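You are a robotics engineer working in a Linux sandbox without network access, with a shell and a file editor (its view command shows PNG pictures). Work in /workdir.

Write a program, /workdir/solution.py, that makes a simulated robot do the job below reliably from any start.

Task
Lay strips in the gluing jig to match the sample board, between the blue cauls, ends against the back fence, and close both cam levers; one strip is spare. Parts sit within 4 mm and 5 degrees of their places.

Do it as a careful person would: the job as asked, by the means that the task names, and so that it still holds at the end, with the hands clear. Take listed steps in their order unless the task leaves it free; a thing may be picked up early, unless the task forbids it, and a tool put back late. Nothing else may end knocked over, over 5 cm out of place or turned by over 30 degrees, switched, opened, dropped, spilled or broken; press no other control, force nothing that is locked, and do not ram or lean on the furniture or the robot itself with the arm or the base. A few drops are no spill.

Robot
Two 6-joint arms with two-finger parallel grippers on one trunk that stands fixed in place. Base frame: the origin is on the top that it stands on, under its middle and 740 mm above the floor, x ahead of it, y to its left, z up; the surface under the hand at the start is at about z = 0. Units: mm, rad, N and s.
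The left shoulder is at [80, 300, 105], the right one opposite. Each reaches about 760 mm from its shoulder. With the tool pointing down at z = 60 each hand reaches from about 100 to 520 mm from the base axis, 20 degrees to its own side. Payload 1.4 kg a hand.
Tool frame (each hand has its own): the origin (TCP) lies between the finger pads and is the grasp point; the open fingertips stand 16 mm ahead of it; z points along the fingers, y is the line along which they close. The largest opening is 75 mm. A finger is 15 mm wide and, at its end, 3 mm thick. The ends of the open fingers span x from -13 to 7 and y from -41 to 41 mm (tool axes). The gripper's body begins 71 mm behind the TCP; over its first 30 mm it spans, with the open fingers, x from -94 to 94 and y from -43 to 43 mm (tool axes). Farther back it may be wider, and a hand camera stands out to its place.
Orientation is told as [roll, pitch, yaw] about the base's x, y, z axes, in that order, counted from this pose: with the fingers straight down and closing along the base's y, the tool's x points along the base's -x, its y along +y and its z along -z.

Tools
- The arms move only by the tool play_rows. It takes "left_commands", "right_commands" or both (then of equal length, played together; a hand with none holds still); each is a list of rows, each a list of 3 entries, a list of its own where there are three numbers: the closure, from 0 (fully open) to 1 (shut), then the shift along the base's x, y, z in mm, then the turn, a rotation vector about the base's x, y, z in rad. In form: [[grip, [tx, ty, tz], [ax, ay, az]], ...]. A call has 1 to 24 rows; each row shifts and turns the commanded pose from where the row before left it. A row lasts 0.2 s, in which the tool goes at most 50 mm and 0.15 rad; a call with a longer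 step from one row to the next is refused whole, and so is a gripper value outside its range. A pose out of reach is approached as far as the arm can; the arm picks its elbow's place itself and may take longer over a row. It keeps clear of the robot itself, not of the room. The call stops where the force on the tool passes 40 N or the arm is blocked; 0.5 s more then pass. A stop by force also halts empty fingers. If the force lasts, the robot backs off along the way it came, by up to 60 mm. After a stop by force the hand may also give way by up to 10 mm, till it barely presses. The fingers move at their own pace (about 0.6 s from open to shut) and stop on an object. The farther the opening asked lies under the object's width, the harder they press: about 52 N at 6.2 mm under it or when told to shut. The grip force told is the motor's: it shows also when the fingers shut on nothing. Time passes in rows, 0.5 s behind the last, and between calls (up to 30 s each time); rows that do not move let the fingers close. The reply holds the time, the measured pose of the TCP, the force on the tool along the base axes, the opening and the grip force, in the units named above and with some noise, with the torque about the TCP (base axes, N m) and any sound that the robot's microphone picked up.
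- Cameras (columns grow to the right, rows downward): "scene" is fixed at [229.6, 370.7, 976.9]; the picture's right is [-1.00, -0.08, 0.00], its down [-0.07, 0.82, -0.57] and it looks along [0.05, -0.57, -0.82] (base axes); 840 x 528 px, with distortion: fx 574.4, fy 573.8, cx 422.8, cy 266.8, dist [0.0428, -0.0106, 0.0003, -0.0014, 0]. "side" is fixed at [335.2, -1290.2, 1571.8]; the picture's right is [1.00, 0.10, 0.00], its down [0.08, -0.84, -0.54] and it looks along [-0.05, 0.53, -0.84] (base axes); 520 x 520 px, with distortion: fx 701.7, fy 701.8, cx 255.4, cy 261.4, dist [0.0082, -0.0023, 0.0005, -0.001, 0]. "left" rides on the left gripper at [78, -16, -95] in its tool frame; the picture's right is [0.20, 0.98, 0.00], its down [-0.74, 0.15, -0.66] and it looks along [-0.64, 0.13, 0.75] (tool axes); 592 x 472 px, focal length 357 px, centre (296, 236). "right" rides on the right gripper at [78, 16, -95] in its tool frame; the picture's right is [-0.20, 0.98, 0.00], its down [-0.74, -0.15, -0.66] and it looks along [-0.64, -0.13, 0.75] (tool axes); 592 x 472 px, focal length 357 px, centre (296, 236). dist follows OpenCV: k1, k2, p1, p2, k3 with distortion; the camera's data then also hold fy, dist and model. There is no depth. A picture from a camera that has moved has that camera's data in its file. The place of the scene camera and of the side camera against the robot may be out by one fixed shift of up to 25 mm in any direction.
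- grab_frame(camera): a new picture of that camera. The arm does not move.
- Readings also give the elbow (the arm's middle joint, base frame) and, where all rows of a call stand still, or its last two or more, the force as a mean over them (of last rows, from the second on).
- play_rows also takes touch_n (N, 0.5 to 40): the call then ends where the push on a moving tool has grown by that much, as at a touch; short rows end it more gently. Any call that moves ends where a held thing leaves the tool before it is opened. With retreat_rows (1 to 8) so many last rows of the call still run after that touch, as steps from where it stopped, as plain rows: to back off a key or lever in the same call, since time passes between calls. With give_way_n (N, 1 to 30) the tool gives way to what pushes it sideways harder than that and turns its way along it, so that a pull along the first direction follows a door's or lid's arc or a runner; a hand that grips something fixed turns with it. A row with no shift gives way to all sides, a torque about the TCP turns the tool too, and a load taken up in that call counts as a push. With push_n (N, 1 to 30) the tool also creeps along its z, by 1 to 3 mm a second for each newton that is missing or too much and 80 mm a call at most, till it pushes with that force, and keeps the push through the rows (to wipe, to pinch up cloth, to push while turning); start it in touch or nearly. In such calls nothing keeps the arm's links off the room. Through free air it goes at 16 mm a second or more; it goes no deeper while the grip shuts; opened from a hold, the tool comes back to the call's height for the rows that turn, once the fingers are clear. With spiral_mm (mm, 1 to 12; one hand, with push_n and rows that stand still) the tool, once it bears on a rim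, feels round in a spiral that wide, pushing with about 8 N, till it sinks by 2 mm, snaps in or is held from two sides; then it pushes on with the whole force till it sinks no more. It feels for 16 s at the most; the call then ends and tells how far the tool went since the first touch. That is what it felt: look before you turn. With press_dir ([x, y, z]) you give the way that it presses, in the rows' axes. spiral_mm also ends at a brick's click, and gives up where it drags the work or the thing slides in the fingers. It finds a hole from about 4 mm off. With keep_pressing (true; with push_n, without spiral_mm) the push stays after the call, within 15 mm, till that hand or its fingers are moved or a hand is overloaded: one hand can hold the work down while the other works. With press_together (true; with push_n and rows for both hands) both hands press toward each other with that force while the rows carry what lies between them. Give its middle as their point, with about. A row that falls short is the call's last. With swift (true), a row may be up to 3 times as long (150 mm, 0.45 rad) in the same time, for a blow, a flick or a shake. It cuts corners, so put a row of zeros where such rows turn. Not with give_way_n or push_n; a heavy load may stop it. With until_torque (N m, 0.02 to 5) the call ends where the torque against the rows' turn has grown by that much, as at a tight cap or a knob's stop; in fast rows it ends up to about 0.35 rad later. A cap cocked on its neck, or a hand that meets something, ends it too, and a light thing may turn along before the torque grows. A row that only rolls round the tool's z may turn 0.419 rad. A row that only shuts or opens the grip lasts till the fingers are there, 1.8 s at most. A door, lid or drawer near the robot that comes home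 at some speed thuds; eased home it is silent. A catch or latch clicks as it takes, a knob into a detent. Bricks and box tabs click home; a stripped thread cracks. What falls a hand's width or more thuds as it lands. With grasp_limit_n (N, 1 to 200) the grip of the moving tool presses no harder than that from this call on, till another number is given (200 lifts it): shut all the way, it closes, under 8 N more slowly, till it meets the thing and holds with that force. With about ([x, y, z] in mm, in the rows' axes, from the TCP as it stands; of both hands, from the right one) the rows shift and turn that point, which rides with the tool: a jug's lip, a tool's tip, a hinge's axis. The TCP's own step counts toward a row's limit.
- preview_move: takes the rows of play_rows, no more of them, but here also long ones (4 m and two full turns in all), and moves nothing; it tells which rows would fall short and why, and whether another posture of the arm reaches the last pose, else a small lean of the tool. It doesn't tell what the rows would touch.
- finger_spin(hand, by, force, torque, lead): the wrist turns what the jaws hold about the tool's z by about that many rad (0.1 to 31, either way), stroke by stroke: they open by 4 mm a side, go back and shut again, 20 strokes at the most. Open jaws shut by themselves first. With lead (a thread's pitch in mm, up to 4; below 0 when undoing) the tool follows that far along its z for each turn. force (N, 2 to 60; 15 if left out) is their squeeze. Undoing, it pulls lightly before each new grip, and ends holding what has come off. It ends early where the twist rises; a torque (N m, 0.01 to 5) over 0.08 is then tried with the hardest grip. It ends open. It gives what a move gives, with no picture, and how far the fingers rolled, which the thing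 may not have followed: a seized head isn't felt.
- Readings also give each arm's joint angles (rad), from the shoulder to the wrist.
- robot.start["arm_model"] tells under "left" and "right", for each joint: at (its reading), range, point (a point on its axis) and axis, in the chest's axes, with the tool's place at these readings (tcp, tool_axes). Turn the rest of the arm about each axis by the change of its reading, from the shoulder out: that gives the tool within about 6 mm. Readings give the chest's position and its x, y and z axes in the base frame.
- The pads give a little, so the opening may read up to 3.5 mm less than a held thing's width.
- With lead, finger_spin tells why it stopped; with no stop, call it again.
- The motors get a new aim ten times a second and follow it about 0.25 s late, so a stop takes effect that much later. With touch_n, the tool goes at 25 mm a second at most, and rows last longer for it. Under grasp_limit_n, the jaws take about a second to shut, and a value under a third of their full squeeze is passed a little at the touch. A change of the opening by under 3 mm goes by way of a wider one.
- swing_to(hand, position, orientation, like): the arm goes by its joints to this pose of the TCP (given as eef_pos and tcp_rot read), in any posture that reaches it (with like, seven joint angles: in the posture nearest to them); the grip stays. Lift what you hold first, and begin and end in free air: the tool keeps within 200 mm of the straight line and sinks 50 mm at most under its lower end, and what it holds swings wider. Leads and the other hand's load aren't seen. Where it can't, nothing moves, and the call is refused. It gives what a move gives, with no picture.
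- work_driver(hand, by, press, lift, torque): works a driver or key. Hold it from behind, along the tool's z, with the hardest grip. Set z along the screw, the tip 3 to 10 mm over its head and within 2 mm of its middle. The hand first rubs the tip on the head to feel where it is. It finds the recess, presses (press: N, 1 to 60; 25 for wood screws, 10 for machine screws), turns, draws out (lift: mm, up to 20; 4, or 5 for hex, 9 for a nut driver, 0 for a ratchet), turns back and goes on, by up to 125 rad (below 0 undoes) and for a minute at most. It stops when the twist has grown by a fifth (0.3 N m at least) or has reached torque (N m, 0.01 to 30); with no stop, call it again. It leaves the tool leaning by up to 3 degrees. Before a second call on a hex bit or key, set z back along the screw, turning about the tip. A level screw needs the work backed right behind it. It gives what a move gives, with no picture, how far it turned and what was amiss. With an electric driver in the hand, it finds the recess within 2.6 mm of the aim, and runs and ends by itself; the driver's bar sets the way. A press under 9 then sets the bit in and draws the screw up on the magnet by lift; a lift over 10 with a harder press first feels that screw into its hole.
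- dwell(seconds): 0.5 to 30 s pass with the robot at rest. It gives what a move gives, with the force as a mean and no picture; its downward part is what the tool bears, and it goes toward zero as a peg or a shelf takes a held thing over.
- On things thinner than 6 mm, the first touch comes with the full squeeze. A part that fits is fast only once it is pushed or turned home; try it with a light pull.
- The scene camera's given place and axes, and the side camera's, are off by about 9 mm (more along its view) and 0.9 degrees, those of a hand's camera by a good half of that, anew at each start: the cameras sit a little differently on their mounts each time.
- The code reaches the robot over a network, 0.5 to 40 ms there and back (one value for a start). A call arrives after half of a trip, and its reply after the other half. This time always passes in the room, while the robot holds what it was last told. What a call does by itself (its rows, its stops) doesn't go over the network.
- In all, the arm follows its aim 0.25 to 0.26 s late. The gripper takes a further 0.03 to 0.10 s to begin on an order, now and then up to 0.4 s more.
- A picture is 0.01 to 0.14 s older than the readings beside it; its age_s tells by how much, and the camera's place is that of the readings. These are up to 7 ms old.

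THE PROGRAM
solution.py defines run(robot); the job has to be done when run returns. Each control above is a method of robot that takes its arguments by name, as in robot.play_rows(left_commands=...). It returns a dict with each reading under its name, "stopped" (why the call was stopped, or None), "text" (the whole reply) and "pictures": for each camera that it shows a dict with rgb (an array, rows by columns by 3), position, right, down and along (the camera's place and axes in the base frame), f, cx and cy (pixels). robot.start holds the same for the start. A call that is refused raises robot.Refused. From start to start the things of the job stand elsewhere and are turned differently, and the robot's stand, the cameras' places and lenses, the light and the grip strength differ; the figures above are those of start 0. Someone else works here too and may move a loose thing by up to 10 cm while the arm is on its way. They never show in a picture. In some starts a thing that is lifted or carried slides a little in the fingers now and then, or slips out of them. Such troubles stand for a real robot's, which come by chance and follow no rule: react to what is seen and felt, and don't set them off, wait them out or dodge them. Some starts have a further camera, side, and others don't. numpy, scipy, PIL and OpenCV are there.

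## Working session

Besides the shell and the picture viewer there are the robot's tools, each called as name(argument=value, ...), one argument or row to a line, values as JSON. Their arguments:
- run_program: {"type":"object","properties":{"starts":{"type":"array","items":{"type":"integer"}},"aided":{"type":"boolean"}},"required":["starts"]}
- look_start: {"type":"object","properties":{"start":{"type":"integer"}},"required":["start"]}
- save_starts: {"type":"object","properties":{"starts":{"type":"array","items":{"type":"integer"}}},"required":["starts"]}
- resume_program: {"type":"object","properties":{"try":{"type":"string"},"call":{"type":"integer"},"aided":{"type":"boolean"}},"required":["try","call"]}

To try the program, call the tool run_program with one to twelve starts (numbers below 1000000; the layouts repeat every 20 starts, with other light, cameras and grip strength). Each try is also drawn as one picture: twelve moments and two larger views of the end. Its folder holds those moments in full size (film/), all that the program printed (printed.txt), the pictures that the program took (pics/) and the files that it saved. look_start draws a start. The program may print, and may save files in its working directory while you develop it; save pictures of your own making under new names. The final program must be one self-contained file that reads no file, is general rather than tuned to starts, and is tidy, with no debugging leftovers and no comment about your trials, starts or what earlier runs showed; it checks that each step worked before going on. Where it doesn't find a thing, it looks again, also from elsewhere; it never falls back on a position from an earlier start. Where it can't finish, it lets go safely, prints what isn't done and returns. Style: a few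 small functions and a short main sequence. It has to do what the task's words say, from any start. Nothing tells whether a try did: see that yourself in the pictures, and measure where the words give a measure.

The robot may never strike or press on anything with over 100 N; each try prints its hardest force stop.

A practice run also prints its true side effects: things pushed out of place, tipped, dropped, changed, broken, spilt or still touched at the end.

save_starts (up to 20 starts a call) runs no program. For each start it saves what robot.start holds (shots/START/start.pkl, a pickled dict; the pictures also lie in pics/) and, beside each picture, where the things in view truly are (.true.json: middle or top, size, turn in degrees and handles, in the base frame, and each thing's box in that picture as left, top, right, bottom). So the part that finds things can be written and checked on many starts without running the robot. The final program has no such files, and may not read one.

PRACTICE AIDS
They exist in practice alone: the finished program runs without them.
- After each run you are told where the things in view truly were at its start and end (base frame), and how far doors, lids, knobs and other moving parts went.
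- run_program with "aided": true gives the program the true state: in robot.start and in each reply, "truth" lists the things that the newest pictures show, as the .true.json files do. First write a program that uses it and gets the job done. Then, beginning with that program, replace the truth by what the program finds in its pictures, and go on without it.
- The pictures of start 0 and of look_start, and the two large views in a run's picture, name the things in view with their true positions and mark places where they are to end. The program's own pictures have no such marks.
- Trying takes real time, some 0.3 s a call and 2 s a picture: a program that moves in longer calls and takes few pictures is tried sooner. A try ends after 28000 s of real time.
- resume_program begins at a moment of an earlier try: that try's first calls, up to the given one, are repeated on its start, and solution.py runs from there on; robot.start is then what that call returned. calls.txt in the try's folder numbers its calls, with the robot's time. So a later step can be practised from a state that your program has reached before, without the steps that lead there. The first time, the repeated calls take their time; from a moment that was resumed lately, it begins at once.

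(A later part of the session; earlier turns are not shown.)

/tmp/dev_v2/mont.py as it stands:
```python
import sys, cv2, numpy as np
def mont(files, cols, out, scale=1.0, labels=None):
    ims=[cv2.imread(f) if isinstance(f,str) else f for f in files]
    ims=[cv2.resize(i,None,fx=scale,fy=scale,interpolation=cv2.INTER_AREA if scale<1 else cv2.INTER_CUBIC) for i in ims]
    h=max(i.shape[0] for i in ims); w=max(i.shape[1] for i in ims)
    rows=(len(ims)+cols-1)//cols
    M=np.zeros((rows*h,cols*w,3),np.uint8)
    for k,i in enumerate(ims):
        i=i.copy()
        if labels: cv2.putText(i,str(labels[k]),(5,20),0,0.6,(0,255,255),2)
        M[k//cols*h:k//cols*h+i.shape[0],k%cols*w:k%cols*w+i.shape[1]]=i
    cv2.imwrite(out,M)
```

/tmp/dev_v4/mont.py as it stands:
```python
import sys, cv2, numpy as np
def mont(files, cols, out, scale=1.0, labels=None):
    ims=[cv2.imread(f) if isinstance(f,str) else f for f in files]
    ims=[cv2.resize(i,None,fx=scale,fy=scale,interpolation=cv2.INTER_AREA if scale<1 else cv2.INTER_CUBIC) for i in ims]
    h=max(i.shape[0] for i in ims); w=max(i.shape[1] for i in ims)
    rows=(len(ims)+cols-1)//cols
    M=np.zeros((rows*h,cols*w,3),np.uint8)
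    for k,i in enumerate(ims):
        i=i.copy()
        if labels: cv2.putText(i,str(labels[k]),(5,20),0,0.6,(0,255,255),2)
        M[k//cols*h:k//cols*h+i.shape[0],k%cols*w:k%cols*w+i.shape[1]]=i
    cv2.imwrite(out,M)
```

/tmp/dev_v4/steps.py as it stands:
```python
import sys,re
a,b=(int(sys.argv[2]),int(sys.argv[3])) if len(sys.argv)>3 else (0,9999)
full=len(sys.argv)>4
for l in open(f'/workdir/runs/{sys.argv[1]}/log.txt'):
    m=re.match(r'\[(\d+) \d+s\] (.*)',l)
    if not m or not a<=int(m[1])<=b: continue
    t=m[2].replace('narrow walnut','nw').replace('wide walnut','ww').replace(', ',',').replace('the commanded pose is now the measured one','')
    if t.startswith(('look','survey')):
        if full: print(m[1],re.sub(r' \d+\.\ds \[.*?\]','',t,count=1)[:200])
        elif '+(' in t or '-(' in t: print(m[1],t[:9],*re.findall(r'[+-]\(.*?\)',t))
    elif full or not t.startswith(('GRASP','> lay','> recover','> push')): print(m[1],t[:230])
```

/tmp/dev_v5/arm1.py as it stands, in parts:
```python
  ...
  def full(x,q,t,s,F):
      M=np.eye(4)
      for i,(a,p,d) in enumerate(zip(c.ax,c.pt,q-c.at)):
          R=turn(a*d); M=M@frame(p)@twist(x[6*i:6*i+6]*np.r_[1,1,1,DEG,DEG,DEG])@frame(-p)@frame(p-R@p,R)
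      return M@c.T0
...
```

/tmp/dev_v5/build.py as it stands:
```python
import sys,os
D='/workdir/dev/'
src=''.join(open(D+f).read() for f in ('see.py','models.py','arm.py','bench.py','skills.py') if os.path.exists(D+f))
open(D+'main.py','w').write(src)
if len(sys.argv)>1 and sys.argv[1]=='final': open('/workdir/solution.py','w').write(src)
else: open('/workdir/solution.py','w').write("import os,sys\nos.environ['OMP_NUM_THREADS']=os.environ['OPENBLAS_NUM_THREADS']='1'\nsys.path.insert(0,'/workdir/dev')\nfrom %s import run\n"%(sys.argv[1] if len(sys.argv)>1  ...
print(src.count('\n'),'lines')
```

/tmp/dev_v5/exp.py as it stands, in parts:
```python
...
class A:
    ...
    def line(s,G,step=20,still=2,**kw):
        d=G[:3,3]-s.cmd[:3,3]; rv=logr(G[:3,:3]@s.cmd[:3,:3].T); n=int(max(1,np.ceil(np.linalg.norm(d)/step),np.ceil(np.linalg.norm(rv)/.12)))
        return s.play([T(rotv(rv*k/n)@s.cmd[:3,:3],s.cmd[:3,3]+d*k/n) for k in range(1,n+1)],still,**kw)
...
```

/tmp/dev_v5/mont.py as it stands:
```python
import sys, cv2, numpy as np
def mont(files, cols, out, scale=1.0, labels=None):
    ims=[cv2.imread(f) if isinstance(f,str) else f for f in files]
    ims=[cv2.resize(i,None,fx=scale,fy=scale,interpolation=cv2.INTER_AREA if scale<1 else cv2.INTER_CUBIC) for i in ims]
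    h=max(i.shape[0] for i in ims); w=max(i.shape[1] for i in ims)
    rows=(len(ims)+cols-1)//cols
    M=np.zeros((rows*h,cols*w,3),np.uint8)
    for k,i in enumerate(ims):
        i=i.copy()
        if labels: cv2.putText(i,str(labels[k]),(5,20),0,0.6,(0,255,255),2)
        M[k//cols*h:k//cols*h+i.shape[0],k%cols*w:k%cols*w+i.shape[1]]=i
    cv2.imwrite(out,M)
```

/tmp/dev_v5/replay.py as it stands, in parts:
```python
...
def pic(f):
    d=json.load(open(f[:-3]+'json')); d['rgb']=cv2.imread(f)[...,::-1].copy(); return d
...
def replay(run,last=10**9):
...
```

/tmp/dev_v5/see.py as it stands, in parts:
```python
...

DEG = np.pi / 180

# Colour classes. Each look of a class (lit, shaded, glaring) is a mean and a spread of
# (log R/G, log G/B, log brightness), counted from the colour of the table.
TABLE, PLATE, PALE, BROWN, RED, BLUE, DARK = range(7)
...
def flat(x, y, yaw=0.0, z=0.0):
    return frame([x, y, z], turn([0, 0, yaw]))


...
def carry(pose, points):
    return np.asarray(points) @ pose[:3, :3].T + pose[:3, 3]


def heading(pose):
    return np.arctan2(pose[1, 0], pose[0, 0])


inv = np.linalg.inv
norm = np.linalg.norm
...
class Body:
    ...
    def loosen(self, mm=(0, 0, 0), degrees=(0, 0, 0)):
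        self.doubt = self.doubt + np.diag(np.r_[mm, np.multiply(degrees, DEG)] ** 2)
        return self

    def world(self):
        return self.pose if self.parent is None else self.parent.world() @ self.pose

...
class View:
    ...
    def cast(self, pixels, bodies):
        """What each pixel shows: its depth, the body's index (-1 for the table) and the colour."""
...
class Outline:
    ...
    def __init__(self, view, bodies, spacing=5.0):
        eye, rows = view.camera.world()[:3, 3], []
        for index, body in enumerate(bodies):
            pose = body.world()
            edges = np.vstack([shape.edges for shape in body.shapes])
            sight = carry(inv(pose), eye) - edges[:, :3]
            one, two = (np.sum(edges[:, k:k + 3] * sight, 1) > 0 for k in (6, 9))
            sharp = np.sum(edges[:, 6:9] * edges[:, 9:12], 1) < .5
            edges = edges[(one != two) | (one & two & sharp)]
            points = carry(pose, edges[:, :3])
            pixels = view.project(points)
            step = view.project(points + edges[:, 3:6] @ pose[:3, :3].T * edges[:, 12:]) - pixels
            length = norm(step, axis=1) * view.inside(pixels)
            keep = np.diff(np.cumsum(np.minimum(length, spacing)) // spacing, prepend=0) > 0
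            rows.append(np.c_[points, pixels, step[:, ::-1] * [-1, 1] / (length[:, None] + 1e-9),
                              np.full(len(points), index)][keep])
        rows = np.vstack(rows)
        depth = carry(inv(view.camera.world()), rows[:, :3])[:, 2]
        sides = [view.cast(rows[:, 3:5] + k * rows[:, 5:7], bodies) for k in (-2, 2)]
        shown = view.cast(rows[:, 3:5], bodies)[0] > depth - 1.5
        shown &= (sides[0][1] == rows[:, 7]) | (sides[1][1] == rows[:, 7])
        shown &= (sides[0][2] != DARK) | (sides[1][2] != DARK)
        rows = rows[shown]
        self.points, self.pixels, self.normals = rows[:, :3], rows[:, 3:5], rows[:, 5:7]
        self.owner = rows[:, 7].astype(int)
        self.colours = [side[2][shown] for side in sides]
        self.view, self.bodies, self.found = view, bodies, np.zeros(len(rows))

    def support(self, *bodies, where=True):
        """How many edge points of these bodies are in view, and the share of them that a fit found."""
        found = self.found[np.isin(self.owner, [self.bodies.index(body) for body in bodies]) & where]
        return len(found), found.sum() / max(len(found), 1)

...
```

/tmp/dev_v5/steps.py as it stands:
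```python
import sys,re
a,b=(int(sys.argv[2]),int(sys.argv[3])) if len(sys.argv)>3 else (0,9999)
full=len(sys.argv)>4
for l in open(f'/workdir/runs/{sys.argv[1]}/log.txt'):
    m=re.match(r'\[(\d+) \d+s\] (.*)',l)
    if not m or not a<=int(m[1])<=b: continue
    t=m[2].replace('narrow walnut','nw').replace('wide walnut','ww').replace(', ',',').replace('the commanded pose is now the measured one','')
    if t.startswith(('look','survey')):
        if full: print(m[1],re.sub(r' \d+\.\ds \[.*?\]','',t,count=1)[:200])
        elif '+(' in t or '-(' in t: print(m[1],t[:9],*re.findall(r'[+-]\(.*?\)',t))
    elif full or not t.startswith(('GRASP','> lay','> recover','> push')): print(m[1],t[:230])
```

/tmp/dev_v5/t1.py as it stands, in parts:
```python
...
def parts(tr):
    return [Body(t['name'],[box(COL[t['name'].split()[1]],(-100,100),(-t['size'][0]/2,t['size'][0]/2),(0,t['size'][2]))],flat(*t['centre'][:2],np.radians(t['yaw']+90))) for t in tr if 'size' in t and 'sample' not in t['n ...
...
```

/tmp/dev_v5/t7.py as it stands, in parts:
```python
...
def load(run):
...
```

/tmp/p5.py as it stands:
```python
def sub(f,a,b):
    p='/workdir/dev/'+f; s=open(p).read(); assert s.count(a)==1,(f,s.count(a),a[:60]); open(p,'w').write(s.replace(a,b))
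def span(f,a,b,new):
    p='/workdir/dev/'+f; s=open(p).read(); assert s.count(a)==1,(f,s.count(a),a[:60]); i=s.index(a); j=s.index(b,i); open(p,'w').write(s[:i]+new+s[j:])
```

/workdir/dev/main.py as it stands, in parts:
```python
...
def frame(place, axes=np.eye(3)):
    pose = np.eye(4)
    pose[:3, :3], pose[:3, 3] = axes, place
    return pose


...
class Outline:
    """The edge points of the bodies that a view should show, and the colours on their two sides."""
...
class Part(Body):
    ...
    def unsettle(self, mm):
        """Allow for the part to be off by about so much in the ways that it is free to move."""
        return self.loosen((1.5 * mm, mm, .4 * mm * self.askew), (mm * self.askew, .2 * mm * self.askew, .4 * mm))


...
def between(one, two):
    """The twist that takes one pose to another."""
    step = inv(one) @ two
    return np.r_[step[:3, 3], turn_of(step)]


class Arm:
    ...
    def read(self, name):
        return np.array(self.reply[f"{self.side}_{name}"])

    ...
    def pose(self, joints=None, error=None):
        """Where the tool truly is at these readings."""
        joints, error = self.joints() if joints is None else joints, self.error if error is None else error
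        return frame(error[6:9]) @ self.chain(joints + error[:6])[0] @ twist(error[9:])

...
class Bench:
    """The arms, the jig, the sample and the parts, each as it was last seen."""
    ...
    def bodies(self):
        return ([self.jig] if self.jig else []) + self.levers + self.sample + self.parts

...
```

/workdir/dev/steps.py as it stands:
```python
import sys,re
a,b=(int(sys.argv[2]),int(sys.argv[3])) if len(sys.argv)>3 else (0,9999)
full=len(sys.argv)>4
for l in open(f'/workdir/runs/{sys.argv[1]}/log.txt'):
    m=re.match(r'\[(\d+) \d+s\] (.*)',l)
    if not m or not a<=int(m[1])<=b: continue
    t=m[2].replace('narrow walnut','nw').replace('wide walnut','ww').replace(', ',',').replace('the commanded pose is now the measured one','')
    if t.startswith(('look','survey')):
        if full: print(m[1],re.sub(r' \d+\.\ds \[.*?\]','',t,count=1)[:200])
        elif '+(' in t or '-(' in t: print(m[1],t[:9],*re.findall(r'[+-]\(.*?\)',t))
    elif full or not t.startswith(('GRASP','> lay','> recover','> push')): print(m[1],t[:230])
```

```bash
cd /workdir/dev; python3 steps.py 031_start276 0 215 | cut -c1-170; python3 steps.py 031_start276 125 185 f | cut -c1-170 | tail -32
```

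```text
17 survey o0 +(padauk [436,561,11] 94) +(padauk [382,-84,11] 89) +(nw [331,-78,11] 91) +(maple [420,-115,11] 93) +(ww [383,585,11] 93) +(caul [551,-110,20] 79) +(maple [1
18 survey o0 +(maple [626,502,11] 115)
21 SAMPLE 110 True
21 > pick left caul [216,600,20] 90
53 > pick left ww [381,587,11] 93
86 > pick left maple [322,582,11] 80
102 DROP maple [328.0,333.0,53.0]
104 PRINT setback: staged drop
116 PRINT setback: the maple doesn't come down on the jig's bed
131 PRINT setback: the maple doesn't come down on the jig's bed
132 > hunt 
134 STRAY 3.5s maple [366,337,28] -1 side [0.08,0.02,1.0] seen 1 | *maple[1.4,0.7,-1.1,89.5] tilt90/89; maple[2.4,9.1,0.0,-0.5]
136 STRAY 9.5s maple [366,335,29] -1 side [0.08,0.02,1.0] seen 2 | *maple[0.0,0.9,-0.4,89.6] tilt90/89; maple[4.4,11.6,0.0,-1.5]
136 > pick left maple [366,335,29] -1
145 > hand_over 
168 PRINT setback: what the fingers closed on is 1 mm wide
169 > hand_over 
185 PRINT setback: what the fingers closed on is 1 mm wide
186 > hand_over 
204 PRINT setback: what the fingers closed on is 1 mm wide
205 > hand_over 
127 look o027 [582.0,0.73] | maple[2.4,9.1,0.0,-0.5] MISS maple[364,339,29]
131 PRINT setback: the maple doesn't come down on the jig's bed
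131 > recover 
132 > hunt 
134 look o028 [460.0,0.73] | maple[2.4,9.1,0.0,-0.5] MISS maple[366,338,29]
134 STRAY 3.5s maple [366,337,28] -1 side [0.08,0.02,1.0] seen 1 | *maple[1.4,0.7,-1.1,89.5] tilt90/89; maple[2.4,9.1,0.0,-0.5]
136 look o029 [789.0,0.67] | maple[4.4,11.6,0.0,-1.5]
136 STRAY 9.5s maple [366,335,29] -1 side [0.08,0.02,1.0] seen 2 | *maple[0.0,0.9,-0.4,89.6] tilt90/89; maple[4.4,11.6,0.0,-1.5]
136 > pick left maple [366,335,29] -1
138 look o030 [924.0,0.72] | *maple[-0.6,2.9,1.9,89.6] tilt90/89; maple[4.8,13.0,0.0,-2.0]
140 look o031 [885.0,0.69] | *maple[-0.7,7.3,4.8,89.7] tilt90/87; maple[5.8,13.3,0.0,-1.8]
140 GRASP back -0 lean 0 roll 0 open 11 j3 107 maple 0.83 fill 0.84
145 look o032 [735.0,0.7] | *maple[-0.3,4.1,1.9,72.3] tilt91/87; maple[2.3,12.1,0.0,-2.0]
145 > hand_over 
152 look o033 [1350.0,0.75] | *maple[-3.9,1.8,3.3,-78.1] tilt88/89; maple[1.9,11.4,0.0,-1.9]
155 look o034 [768.0,0.79] | *maple[1.1,0.3,1.5,0.4] tilt47/46; maple[1.9,11.4,0.0,-1.9]
157 look o035 [1197.0,0.63] | *maple[-4.1,-4.1,6.8,-0.3] tilt47/45; maple[2.2,11.1,0.0,-2.0]
159 look o036 [1313.0,0.7] | *maple[-15.0,-7.2,11.6,0.5] tilt47/42; maple[-0.4,10.3,0.0,-2.2]
161 look o037 [1312.0,0.69] | *maple[-21.3,-10.1,16.5,0.4] tilt47/39; maple[-1.2,10.1,0.0,-2.3]
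163 look o038 [1337.0,0.7] | *maple[-27.2,-11.8,21.2,0.5] tilt47/37; maple[-1.3,9.5,0.0,-2.5]
163 GRASP back 20 lean 0 roll -0 open 28 j3 94 maple 0.69 fill 0.76
168 PRINT setback: what the fingers closed on is 1 mm wide
168 > recover 
169 > hand_over 
172 look o039 [752.0,0.8] | maple[2.8,0.2,1.0,0.2] tilt47/45; maple[-1.3,9.5,0.0,-2.5]
174 look o040 [1188.0,0.63] | *maple[-5.4,-4.3,7.5,-0.1] tilt47/44; maple[-1.4,9.4,0.0,-2.4]
176 look o041 [1318.0,0.7] | *maple[-17.7,-8.9,14.4,0.7] tilt47/41; maple[-1.8,9.6,0.0,-2.2]
178 look o042 [1317.0,0.7] | *maple[-24.7,-11.0,18.9,0.6] tilt47/38; maple[-1.9,9.1,0.0,-2.2]
180 look o043 [1346.0,0.7] | maple[-1.5,8.6,0.0,-2.2] MISS maple[331,2,162]
180 GRASP back 20 lean 0 roll -0 open 28 j3 92 maple 0.68 fill 0.75
185 PRINT setback: what the fingers closed on is 1 mm wide
185 > recover 
```

```bash
cd /workdir/dev; python3 -c "
from mont import mont
mont(['/workdir/runs/031_start276/o%03d.jpg'%k for k in (23,25,27,34,35,36,37,38,40)],3,'/workdir/view/a.png',1.0)"; python3 steps.py 031_start276 86 131 f | cut -c1-170
```

```text
86 look o019 [854.0,0.79] | maple[1.3,10.5,0.0,-0.0]; *ww[-1.7,-0.1,0.0,0.2]
86 > pick left maple [322,582,11] 80
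88 look o020 [384.0,0.86] | *maple[-0.5,2.5,0.0,-0.0]; maple[1.3,10.5,0.0,-0.0]
90 look o021 [323.0,0.82] | *maple[0.6,2.8,0.0,-0.1]; maple[1.3,10.5,0.0,-0.0]
90 GRASP back 0 lean 0 roll 0 open 28 j3 79 maple 0.81 fill 0.88
98 look o022 [270.0,0.87] | *maple[-0.3,1.8,2.4,0.7]; maple[1.3,10.5,0.0,-0.0]
98 > lay 
100 look o023 [691.0,0.72] | *maple[0.2,-0.9,1.3,0.7]; maple[1.3,10.5,0.0,-0.0]
102 DROP maple [328.0,333.0,53.0]
104 PRINT setback: staged drop
104 > recover 
106 > lay 
108 look o024 [699.0,0.69] | *maple[-2.1,14.4,19.1,85.4] tilt90/2; maple[1.3,10.5,0.0,-0.0]
115 look o025 [604.0,0.69] | maple!=ww[36.6,6.0,-5.0,-85.0] tilt90/0; maple[1.3,10.5,0.0,-0.0]
116 PRINT setback: the maple doesn't come down on the jig's bed
116 > recover 
118 > lay 
120 look o026 [686.0,0.71] | maple[2.4,9.1,0.0,-0.5] MISS maple[360,340,53]
127 look o027 [582.0,0.73] | maple[2.4,9.1,0.0,-0.5] MISS maple[364,339,29]
131 PRINT setback: the maple doesn't come down on the jig's bed
131 > recover 
```

View /workdir/view/a.png

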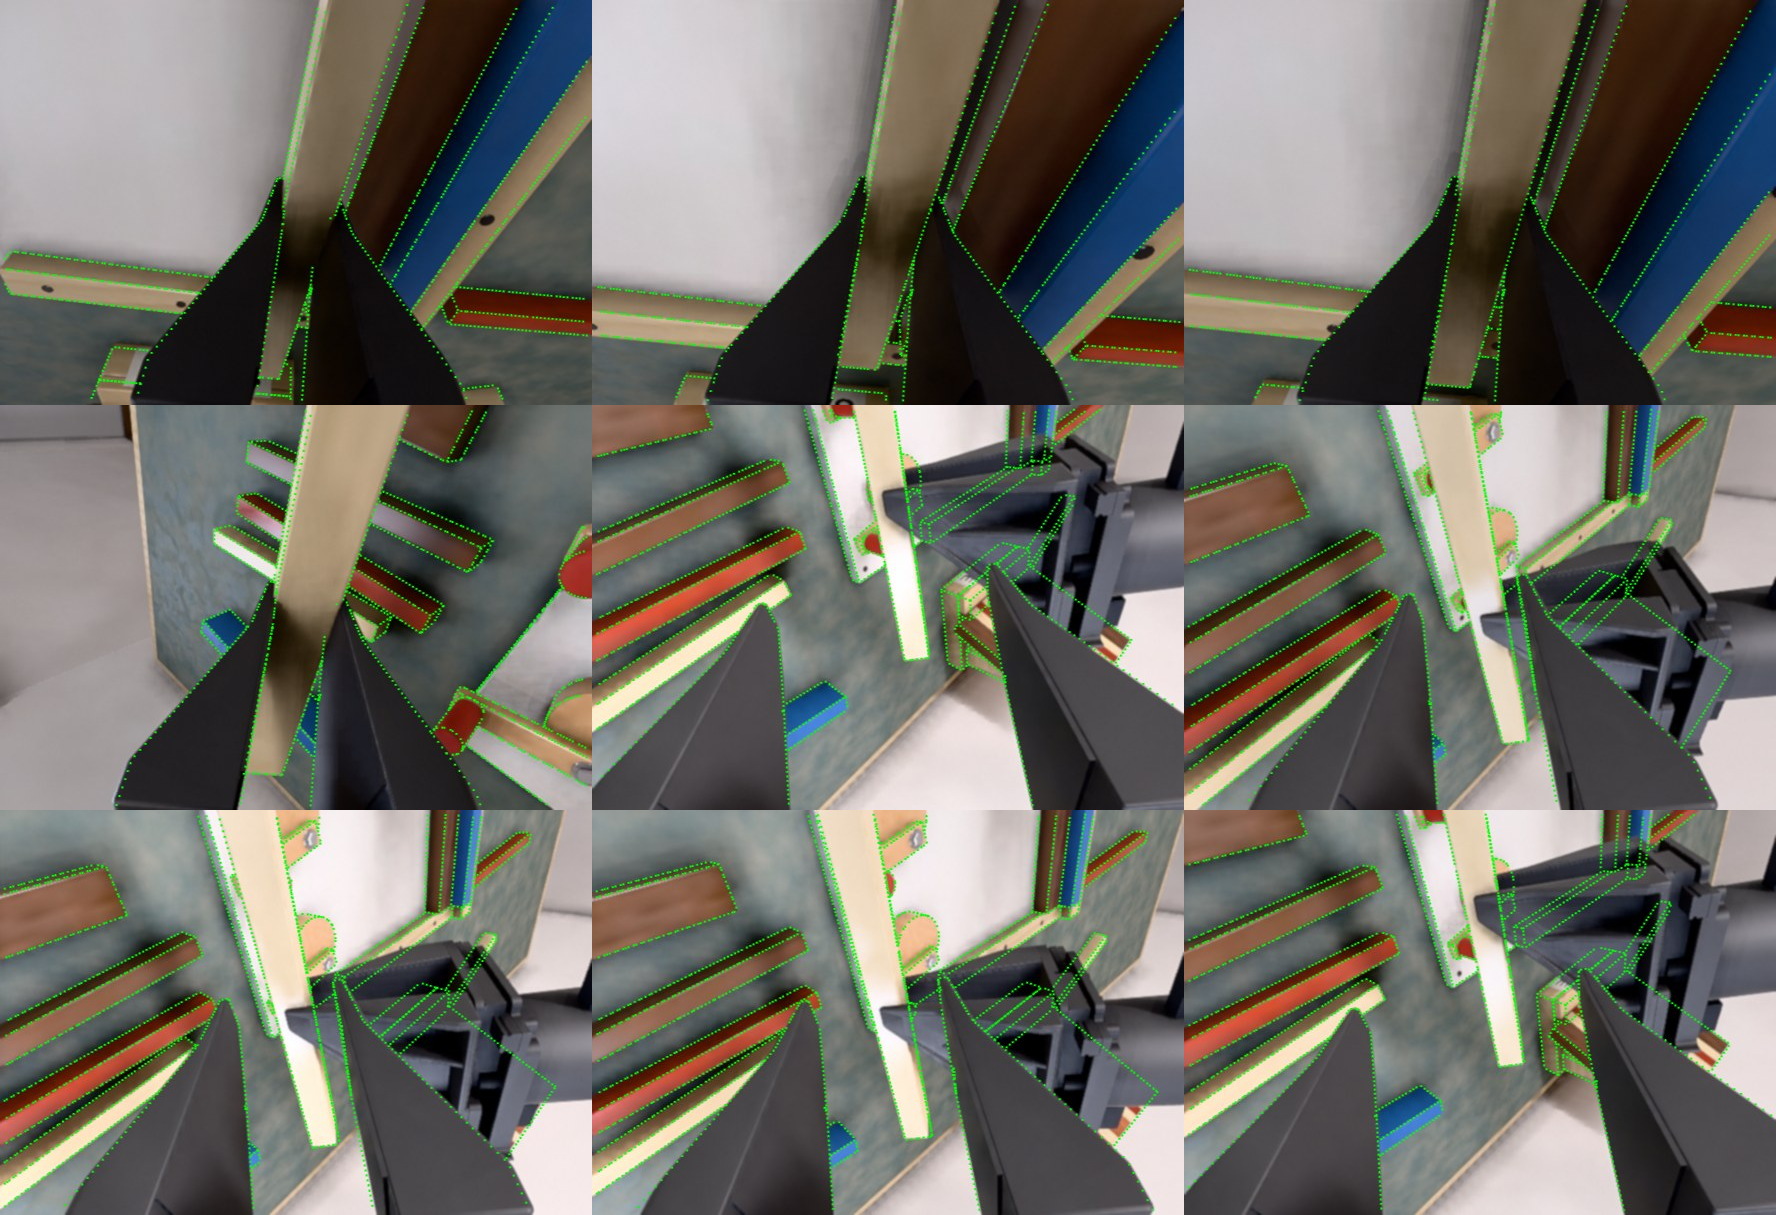

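save_starts(
  starts=[276,277,283,280],
)

```text
shots/276: start.pkl, pics/000_scene.true.json, pics/000_right.true.json, pics/000_left.true.json, pics/000_side.true.json
shots/277: start.pkl, pics/000_scene.true.json, pics/000_right.true.json, pics/000_left.true.json, pics/000_side.true.json
shots/283: start.pkl, pics/000_scene.true.json, pics/000_right.true.json, pics/000_left.true.json, pics/000_side.true.json
shots/280: start.pkl, pics/000_scene.true.json, pics/000_right.true.json, pics/000_left.true.json, pics/000_side.true.json
```

```bash
cd /workdir/dev; cp main.py /tmp/main_031.py; cat > snap.py <<'E'
"""dev: replays a try and saves the bench before each look (python3 snap.py RUN LAST [trouble])"""
from replay import *
import replay as RP
run,last=sys.argv[1],int(sys.argv[2]); S=[]
if len(sys.argv)>3:
    T=dict(blind=3,lays=0,part=None); fj=M.find_jig
    def find_jig(v):
        T['blind']-=1
        return fj(v) if T['blind']<0 else None
    M.find_jig=find_jig; lw=M.lower
    def lower(b,a,g):
        lw(b,a,g); T['lays']+=1
        if T['lays']==5: T['part']=a.held
        if a.held is T['part']: a.held.pose=a.held.pose@frame([0,0,13])
    M.lower=lower
lk=Bench.look
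def look(b,a,at=None,also=(),search=False):
    r=b.robot; b.robot=None
    for x in b.arms: x.robot=None
    blob=pickle.dumps((b,a,at,also,search)); b.robot=r
    for x in b.arms: x.robot=r
    if r.n<len(r.L): S.append(dict(n=r.n+1,blob=blob,file=r.F[0],truth=r.L[r.n][2].get('truth'),caller=sys._getframe(1).f_code.co_name,up=sys._getframe(2).f_code.co_name,up2=sys._getframe(3).f_code.co_name))
    return lk(b,a,at,also,search)
Bench.look=look
try: RP.replay(run,last)
except AssertionError as e: print('diverged',e)
pickle.dump(S,open(f'/tmp/snap_{run}.pkl','wb')); print(run,len(S))
E
(python3 snap.py 031_start276 205 t; python3 snap.py 031_start277 700 t) 2>&1 | grep -v setback | tail -6 & (python3 snap.py 029_start268 424; ) 2>&1 | grep -v setback | tail -4; wait; ls -la /tmp/snap*
```

```text
at 424
029_start268 81
at 205
031_start276 44
done
at 677
031_start277 134
-rw-r--r-- 1 agent agent 259106002 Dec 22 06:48 /tmp/snap_029_start268.pkl
-rw-r--r-- 1 agent agent 142016400 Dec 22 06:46 /tmp/snap_031_start276.pkl
-rw-r--r-- 1 agent agent 428687380 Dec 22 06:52 /tmp/snap_031_start277.pkl
```

```bash
cd /workdir/dev; cat > /tmp/e3.py <<'E'
exec(open('/tmp/p5.py').read())
sub('see.py','''        shown &= (sides[0][2] != DARK) | (sides[1][2] != DARK)
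''','''        shown &= (sides[0][2] != DARK) | (sides[1][2] != DARK)
        inner = np.flatnonzero(shown & (sides[0][1] == sides[1][1]) & (depth < NEAR))
        for k in (-GAP, GAP):  # a faint inner edge would be drawn to an outer one close by
            shown[inner] &= view.cast(rows[inner, 3:5] + k * rows[inner, 5:7], bodies)[1] == rows[inner, 7]
''')
sub('see.py','DEG = np.pi / 180\n','DEG = np.pi / 180\nNEAR, GAP = 200, 8\n')
E
python3 /tmp/e3.py; python3 build.py; cat > t28.py <<'E'
import sys,pickle,time
from replay import *
cv2.setNumThreads(1)
PIV={'031_start276':(288,134),'031_start277':(288,134),'029_start268':(188,-416),'031_start283':(288,-316),'031_start280':(288,-416)}
class One:
    def __init__(s,f): s.p=pic(f)
    def grab_frame(s,camera): return {'pictures':{camera:s.p}}
def err(b,p,tr,piv):
    x=b.jig.pose@inv(flat(*piv)); T=[t for t in tr if 'size' in t and p.name.split()[-1] in t['name']]
    if not T: return np.full(4,np.nan)
    t=min(T,key=lambda t:norm(carry(x,t['centre'])-p.world()[:3,3])); tp=x@flat(*t['centre'][:2],(t['yaw']+90)*DEG,t['centre'][2])
    l=inv(tp)@p.world(); return np.r_[l[:3,3],(heading(l)/DEG+90)%180-90]
def go(s,piv,reps,fix=False):
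    b,a,at,also,search=pickle.loads(s['blob']); b.robot=One(s['file']); e0=err(b,at,s['truth'],piv)
    for k in range(reps):
        if k: at.loosen((3,.4,1.5),(.7,2,.4)) if at.parent else at.unsettle(2.5)
        v=b.look(a,at,also,False)
    return e0,err(b,at,s['truth'],piv),v.outline.support(at) if at in v.outline.bodies else (0,0)
if __name__=='__main__':
  for run in sys.argv[1].split(','):
    S=pickle.load(open(f'/tmp/snap_{run}.pkl','rb')); lo,hi=map(int,sys.argv[2:4])
    for s in S:
        if not lo<=s['n']<=hi or pickle.loads(s['blob'])[2] is None: continue
        out=[]
        for near,gap in ((0,8),(200,8),(200,14)):
            M.NEAR,M.GAP=near,gap; e0,e,sup=go(s,PIV[run],3); out.append(f'{np.round(e[:3],1)} {sup[1]:.2f}')
        print(s['n'],s['caller'],s['up2'],np.round(e0[:3],1),'->',*out,flush=True)
E
python3 t28.py 031_start276 145 180 > /tmp/o1 & python3 t28.py 029_start268 385 424; wait; cat /tmp/o1
```

```text
1753 lines
385 check_hold fetch [ 1.6 -1.5  1.3] -> [12.2  0.5 -0.2] 0.76 [ 0.7  0.3 -1.3] 0.77 [11.9 -0.9 -3. ] 0.76
388 check_hold fill_step [-1.2  2.5 -3.4] -> [-41.1  -1.9  -2.9] 0.86 [-41.1  -1.9  -2.9] 0.86 [-41.1  -1.9  -2.9] 0.86
390 approach hand_over [-41.6  -1.6  -3.8] -> [-41.5  -5.    4.1] 0.72 [-41.5  -5.1   4.2] 0.72 [-41.5  -5.1   4.2] 0.72
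392 approach hand_over [-41.6  -5.    4.1] -> [  0.1 -10.3  11.5] 0.81 [  0.  -10.3  11.6] 0.80 [  0.  -10.3  11.6] 0.80
394 approach hand_over [-0.1 -9.6 10.6] -> [ 2.7 -0.7  2.1] 0.80 [-8.  -6.6  9.9] 0.80 [-8.  -6.6  9.9] 0.80
403 check_hold fill_step [-7.7 -6.9 12.3] -> [-20.6  -6.6  16. ] 0.86 [0.8 1.8 1.6] 0.81 [-7.7 -1.8  7.9] 0.86
405 check_hold lay [-17.3   1.6  16. ] -> [-21.    2.3  15.7] 0.80 [-20.8   2.2  15.7] 0.80 [-20.6   2.1  15.8] 0.79
412 check_hold lay [-19.2   2.5  17.9] -> [-21.9   2.4  14.8] 0.70 [-22.    2.4  14.7] 0.70 [-21.8   2.4  14.7] 0.71
417 check_hold lay [-20.4   1.9  25.8] -> [-6.3  0.7  8.7] 0.82 [-6.3  0.7  8.7] 0.82 [-6.3  0.7  8.7] 0.82
424 check_hold lay [-12.7   2.8  16.3] -> [-9.9  1.1  8. ] 0.79 [-9.8  1.1  8. ] 0.79 [-9.8  1.2  7.9] 0.79
145 check_hold fetch [0.4 4.8 4.5] -> [-0.5  3.9  1.9] 0.85 [-0.5  4.5  2.7] 0.87 [-0.5  4.5  2.7] 0.87
155 check_hold fill_step [ 0.6 -0.4  3.9] -> [ 4.  -0.1  0.9] 0.82 [-2.1  1.2  3.1] 0.86 [-1.8  1.2  3. ] 0.86
157 approach hand_over [0.1 0.3 0.5] -> [-6.1 -5.2  8.3] 0.73 [-6.1 -5.2  8.3] 0.73 [-6.1 -5.2  8.3] 0.73
159 approach hand_over [-5.1 -3.1  5.8] -> [-18.7  -8.1  12.9] 0.74 [-18.6  -8.   12.8] 0.74 [-18.6  -8.   12.8] 0.74
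161 approach hand_over [-15.   -7.2  11.6] -> [-25.3 -11.4  18.7] 0.73 [-13.2  -6.4  11.6] 0.75 [-13.2  -6.4  11.6] 0.75
163 approach hand_over [-21.3 -10.1  16.5] -> [-34.1 -15.2  26. ] 0.73 [-32.9 -14.7  25.3] 0.73 [-32.9 -14.7  25.3] 0.73
172 check_hold fill_step [2.  1.7 1.6] -> [ 3.5 -0.1  0.8] 0.82 [-0.8  0.7  2.2] 0.86 [-0.7  0.7  2.1] 0.86
174 approach hand_over [ 2.8  0.2 -0. ] -> [-8.4 -5.9  9.4] 0.71 [-8.4 -5.9  9.4] 0.71 [-8.4 -5.9  9.4] 0.71
176 approach hand_over [-5.4 -5.3  7.5] -> [-22.1  -9.9  15.8] 0.73 [-6.7 -3.6  7.2] 0.74 [-6.7 -3.6  7.2] 0.74
178 approach hand_over [-17.7  -7.9  13.4] -> [-28.6 -12.3  21.3] 0.72 [-14.6  -6.8  13.1] 0.74 [-14.6  -6.8  13.1] 0.74
180 approach hand_over [-24.7 -11.   18.9] -> [-36.3 -15.9  28.5] 0.74 [-36.3 -15.9  28.5] 0.74 [-36.3 -15.9  28.5] 0.74
```

```bash
cd /workdir/dev; cat > t29.py <<'E'
from t28 import *
S=pickle.load(open('/tmp/snap_031_start276.pkl','rb')); ims=[]
def draw(v,bodies,z):
    im=cv2.resize(v.rgb[...,::-1].astype(np.uint8),None,fx=z,fy=z,interpolation=cv2.INTER_CUBIC); M.NEAR=0; o=Outline(v,bodies,9)
    for k in o.pixels: cv2.circle(im,tuple((((k+.5)*z-.5)*16).astype(int)),20,(255,0,0),-1,cv2.LINE_AA,4)
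    return im
s0=[s for s in S if s['n']==157][0]; p0=pickle.loads(s0['blob'])[2].pose
for n in (157,159):
    s=[s for s in S if s['n']==n][0]; b,a,at,also,search=pickle.loads(s['blob']); b.robot=One(s['file']); d=at.doubt
    print(np.sqrt(np.diag(d))*[1,1,1,57,57,57])
    b.parts.remove(at); v=b.look(a); at.pose=p0; b.parts.append(at)
    ims.append(draw(v,[at,v.fingers],2.4)[:,480:950])
    at.doubt=d; fit(v,b.bodies()+[v.fingers],[at]); print(between(p0,at.pose)*[1,1,1,57,57,57])
    ims.append(draw(v,[at,v.fingers],2.4)[:,480:950])
cv2.imwrite('/workdir/view/a.png',np.hstack(ims))
E
python3 t29.py
```

```text
[7.1 3.  4.1 4.7 1.7 1.3]
[-4.2  1.6  7.7 -0.6 -0.5 -0.5]
[4.5 2.5 2.1 2.5 1.4 1. ]
[-6.6  2.5 11.9 -3.2  2.1 -0.8]
```

View /workdir/view/a.png

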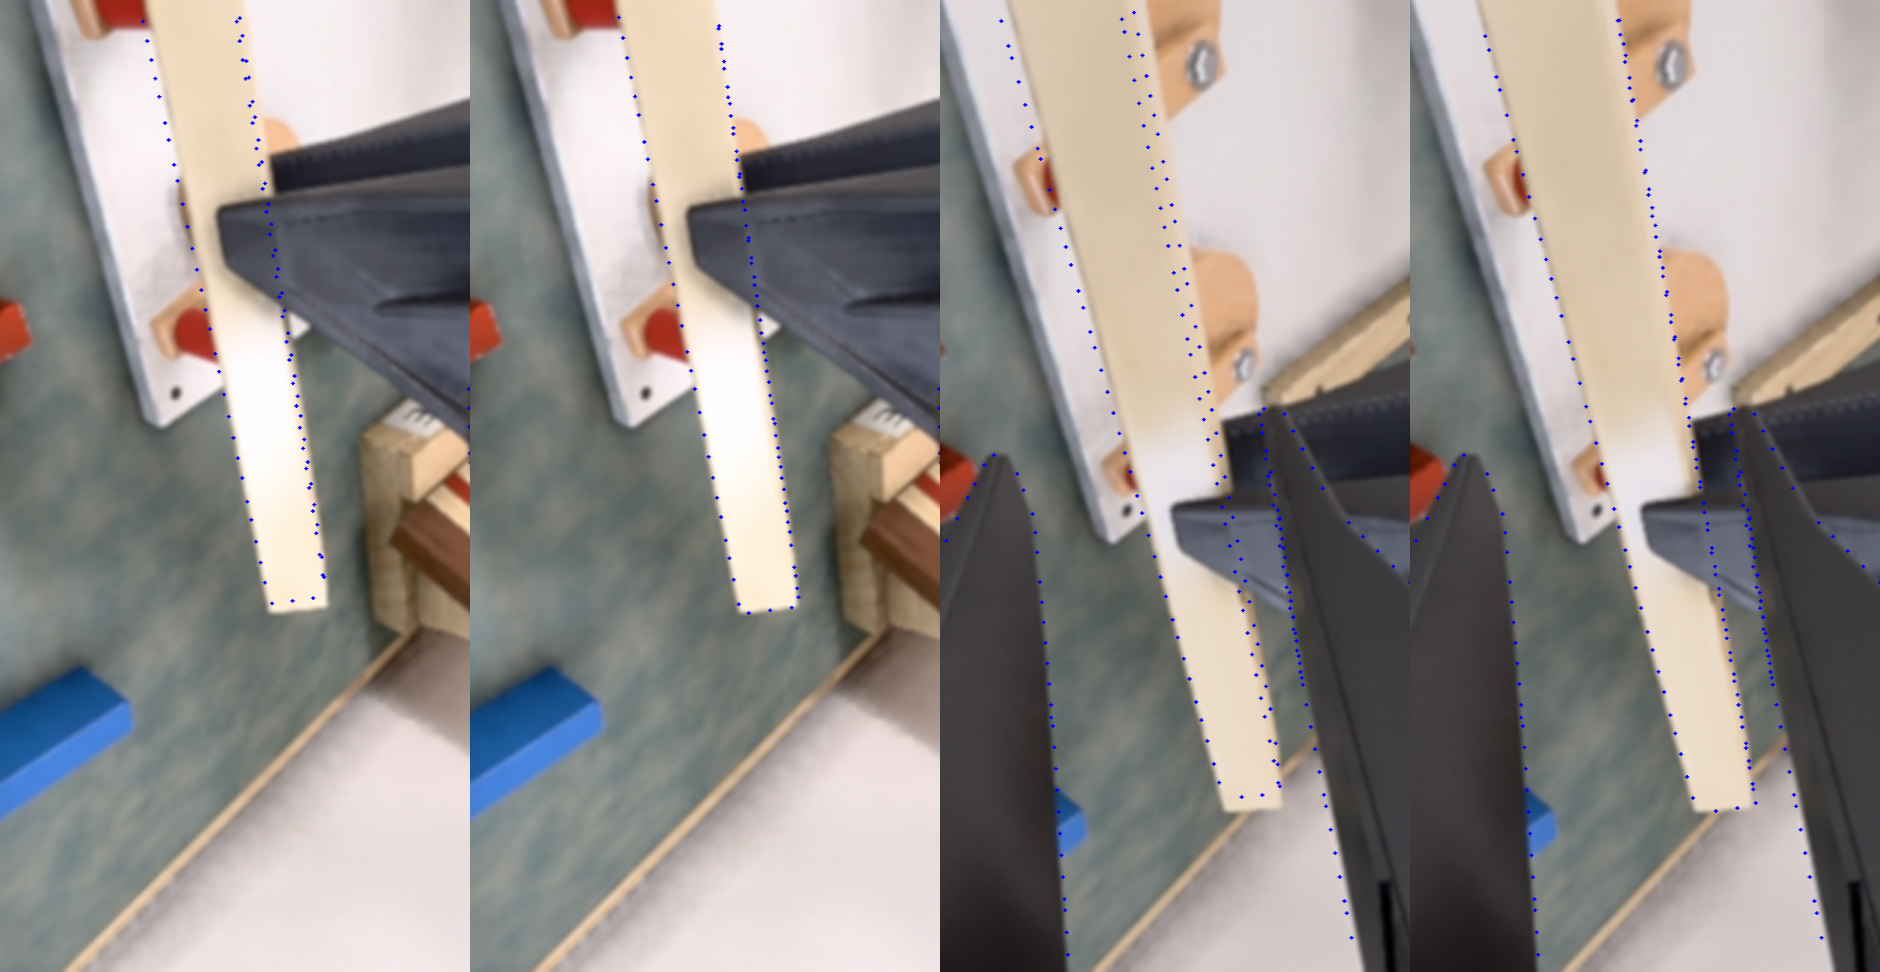

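```bash
cd /workdir/dev; cat > t30.py <<'E'
from t28 import *
ims=[]
for run,ns in (('029_start268',(385,388,403)),('031_start276',(98,155,159))):
  S=pickle.load(open(f'/tmp/snap_{run}.pkl','rb'))
  for n in ns:
    s=[s for s in S if s['n']==n][0]; im=cv2.imread(s['file']); im=(255*(im/255.)**.6).astype(np.uint8); cv2.line(im,(0,405),(60,405),(0,0,255)); ims.append(im)
    b,a,at,*_=pickle.loads(s['blob']); print(n,a.side,a.read('width'),at.pose[:3,3])
cv2.imwrite('/workdir/view/a.png',np.vstack([np.hstack(ims[:3]),np.hstack(ims[3:])]))
E
python3 t30.py; grep -h RELOC /workdir/runs/02[6-9]*/log.txt /workdir/runs/031_start2{77,78,79,80,83}/log.txt | wc -l
```

```text
385 left 21.2 [-22.4   0.    6.2]
388 left 21.2 [-22.9   0.2   7.6]
403 right 15.3 [59.6 -0.   7.6]
98 left 15.0 [-0.1  0.   7.5]
155 left 21.0 [-1.8  0.2 11.5]
159 right 35.9 [324.   -2.4 162.8]
43
```

View /workdir/view/a.png

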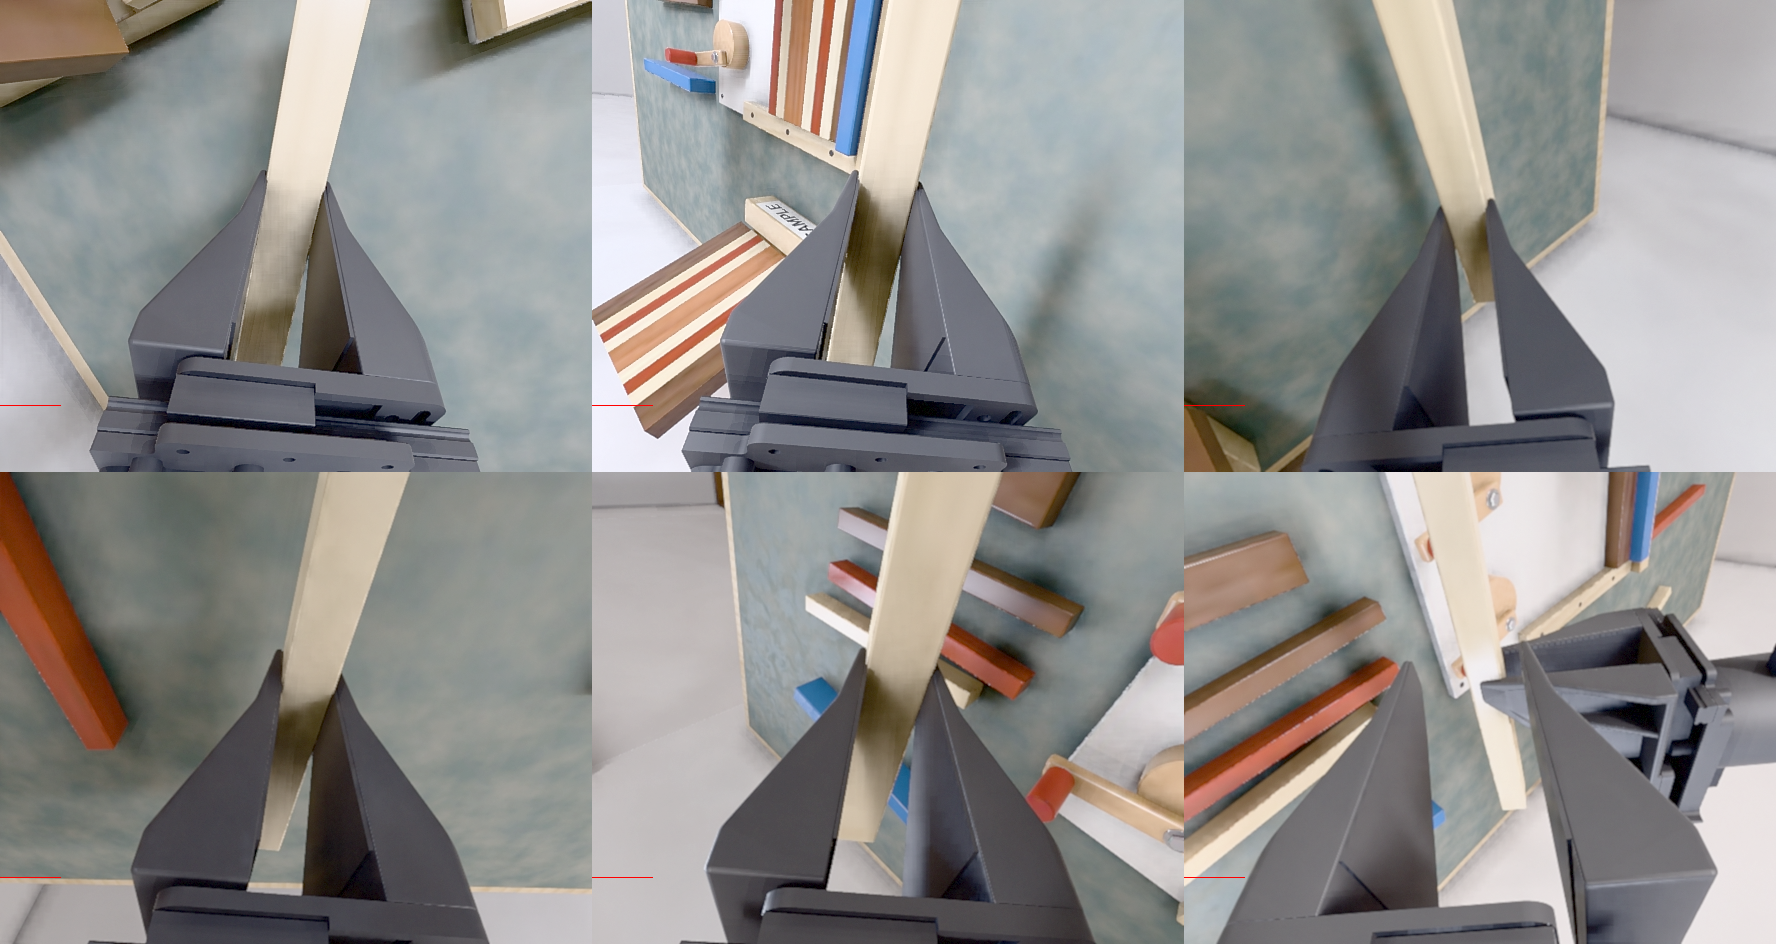

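```bash
cd /workdir/dev; python3 - <<'E'
import pickle,glob,numpy as np
R=[]
for f in sorted(glob.glob('/workdir/shots/*/start.pkl')):
    s=pickle.load(open(f,'rb')); p=s['pictures']; R.append((int(f.split('/')[3]),p['left']['f'],p['right']['f'],p['left']['cy'],p['left']['rgb'].shape[0],p['left']['rgb'].shape[1]))
R=np.array(R); print(np.percentile(R[:,1:],[0,10,50,90,100],axis=0)); print(R[R[:,0]>200]); print(np.sort(R[:,1:3].ravel())[:20])
E
```

```text
[[357.2 357.2 236.  472.  592. ]
 [357.2 357.2 236.  472.  592. ]
 [357.2 357.2 236.  472.  592. ]
 [357.2 357.2 236.  472.  592. ]
 [357.2 357.2 236.  472.  592. ]]
[[244.  357.2 357.2 236.  472.  592. ]
 [268.  357.2 357.2 236.  472.  592. ]
 [276.  357.2 357.2 236.  472.  592. ]
 [277.  357.2 357.2 236.  472.  592. ]
 [280.  357.2 357.2 236.  472.  592. ]
 [283.  357.2 357.2 236.  472.  592. ]]
[357.2 357.2 357.2 357.2 357.2 357.2 357.2 357.2 357.2 357.2 357.2 357.2
 357.2 357.2 357.2 357.2 357.2 357.2 357.2 357.2]
```

```bash
cd /workdir/dev; cat > t31.py <<'E'
from t28 import *
A=[];ims=[]
for run in ('029_start268','031_start276','031_start277'):
  S=pickle.load(open(f'/tmp/snap_{run}.pkl','rb')); seen=set()
  for s in S:
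    if s['caller']!='check_hold': continue
    b,a,at,*_=pickle.loads(s['blob'])
    if a.side in seen: continue
    seen.add(a.side); im=cv2.imread(s['file']); C=a.camera.pose
    def px(p): c=carry(inv(C),p); return 357.2*c[:2]/c[2]+[295.5,235.5]
    print(run,a.side,C[:3,3],[px(p).round() for p in ([8.3,0,-56.4],[8.3,0,-60],[12,0,-60])])
    im=(255*(im/255.)**.6).astype(np.uint8)
    for P,c in (((8.3,-56.4),(0,0,255)),((8.3,-60),(0,255,0)),((8.3,-63),(255,0,0))):
        for y in range(-30,31,3): cv2.circle(im,tuple(px([P[0],y,P[1]]).round().astype(int)),1,c,-1)
    ims.append(im[300:])
  del S
cv2.imwrite('/workdir/view/a.png',np.vstack([np.hstack(ims[k:k+2]) for k in range(0,len(ims)-1,2)]))
E
python3 t31.py
```

```text
029_start268 right [ 80.4  19.  -94.2] [array([272., 382.]), array([271., 398.]), array([267., 390.])]
029_start268 left [  78.5  -13.3 -104.2] [array([293., 329.]), array([293., 343.]), array([296., 334.])]
031_start276 left [ 71.2 -15.9 -90.5] [array([314., 372.]), array([315., 391.]), array([320., 381.])]
031_start277 left [ 76.3 -17.5 -90.9] [array([317., 387.]), array([318., 405.]), array([322., 396.])]
031_start277 right [  86.1   18.7 -104.7] [array([280., 353.]), array([280., 366.]), array([277., 358.])]
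```

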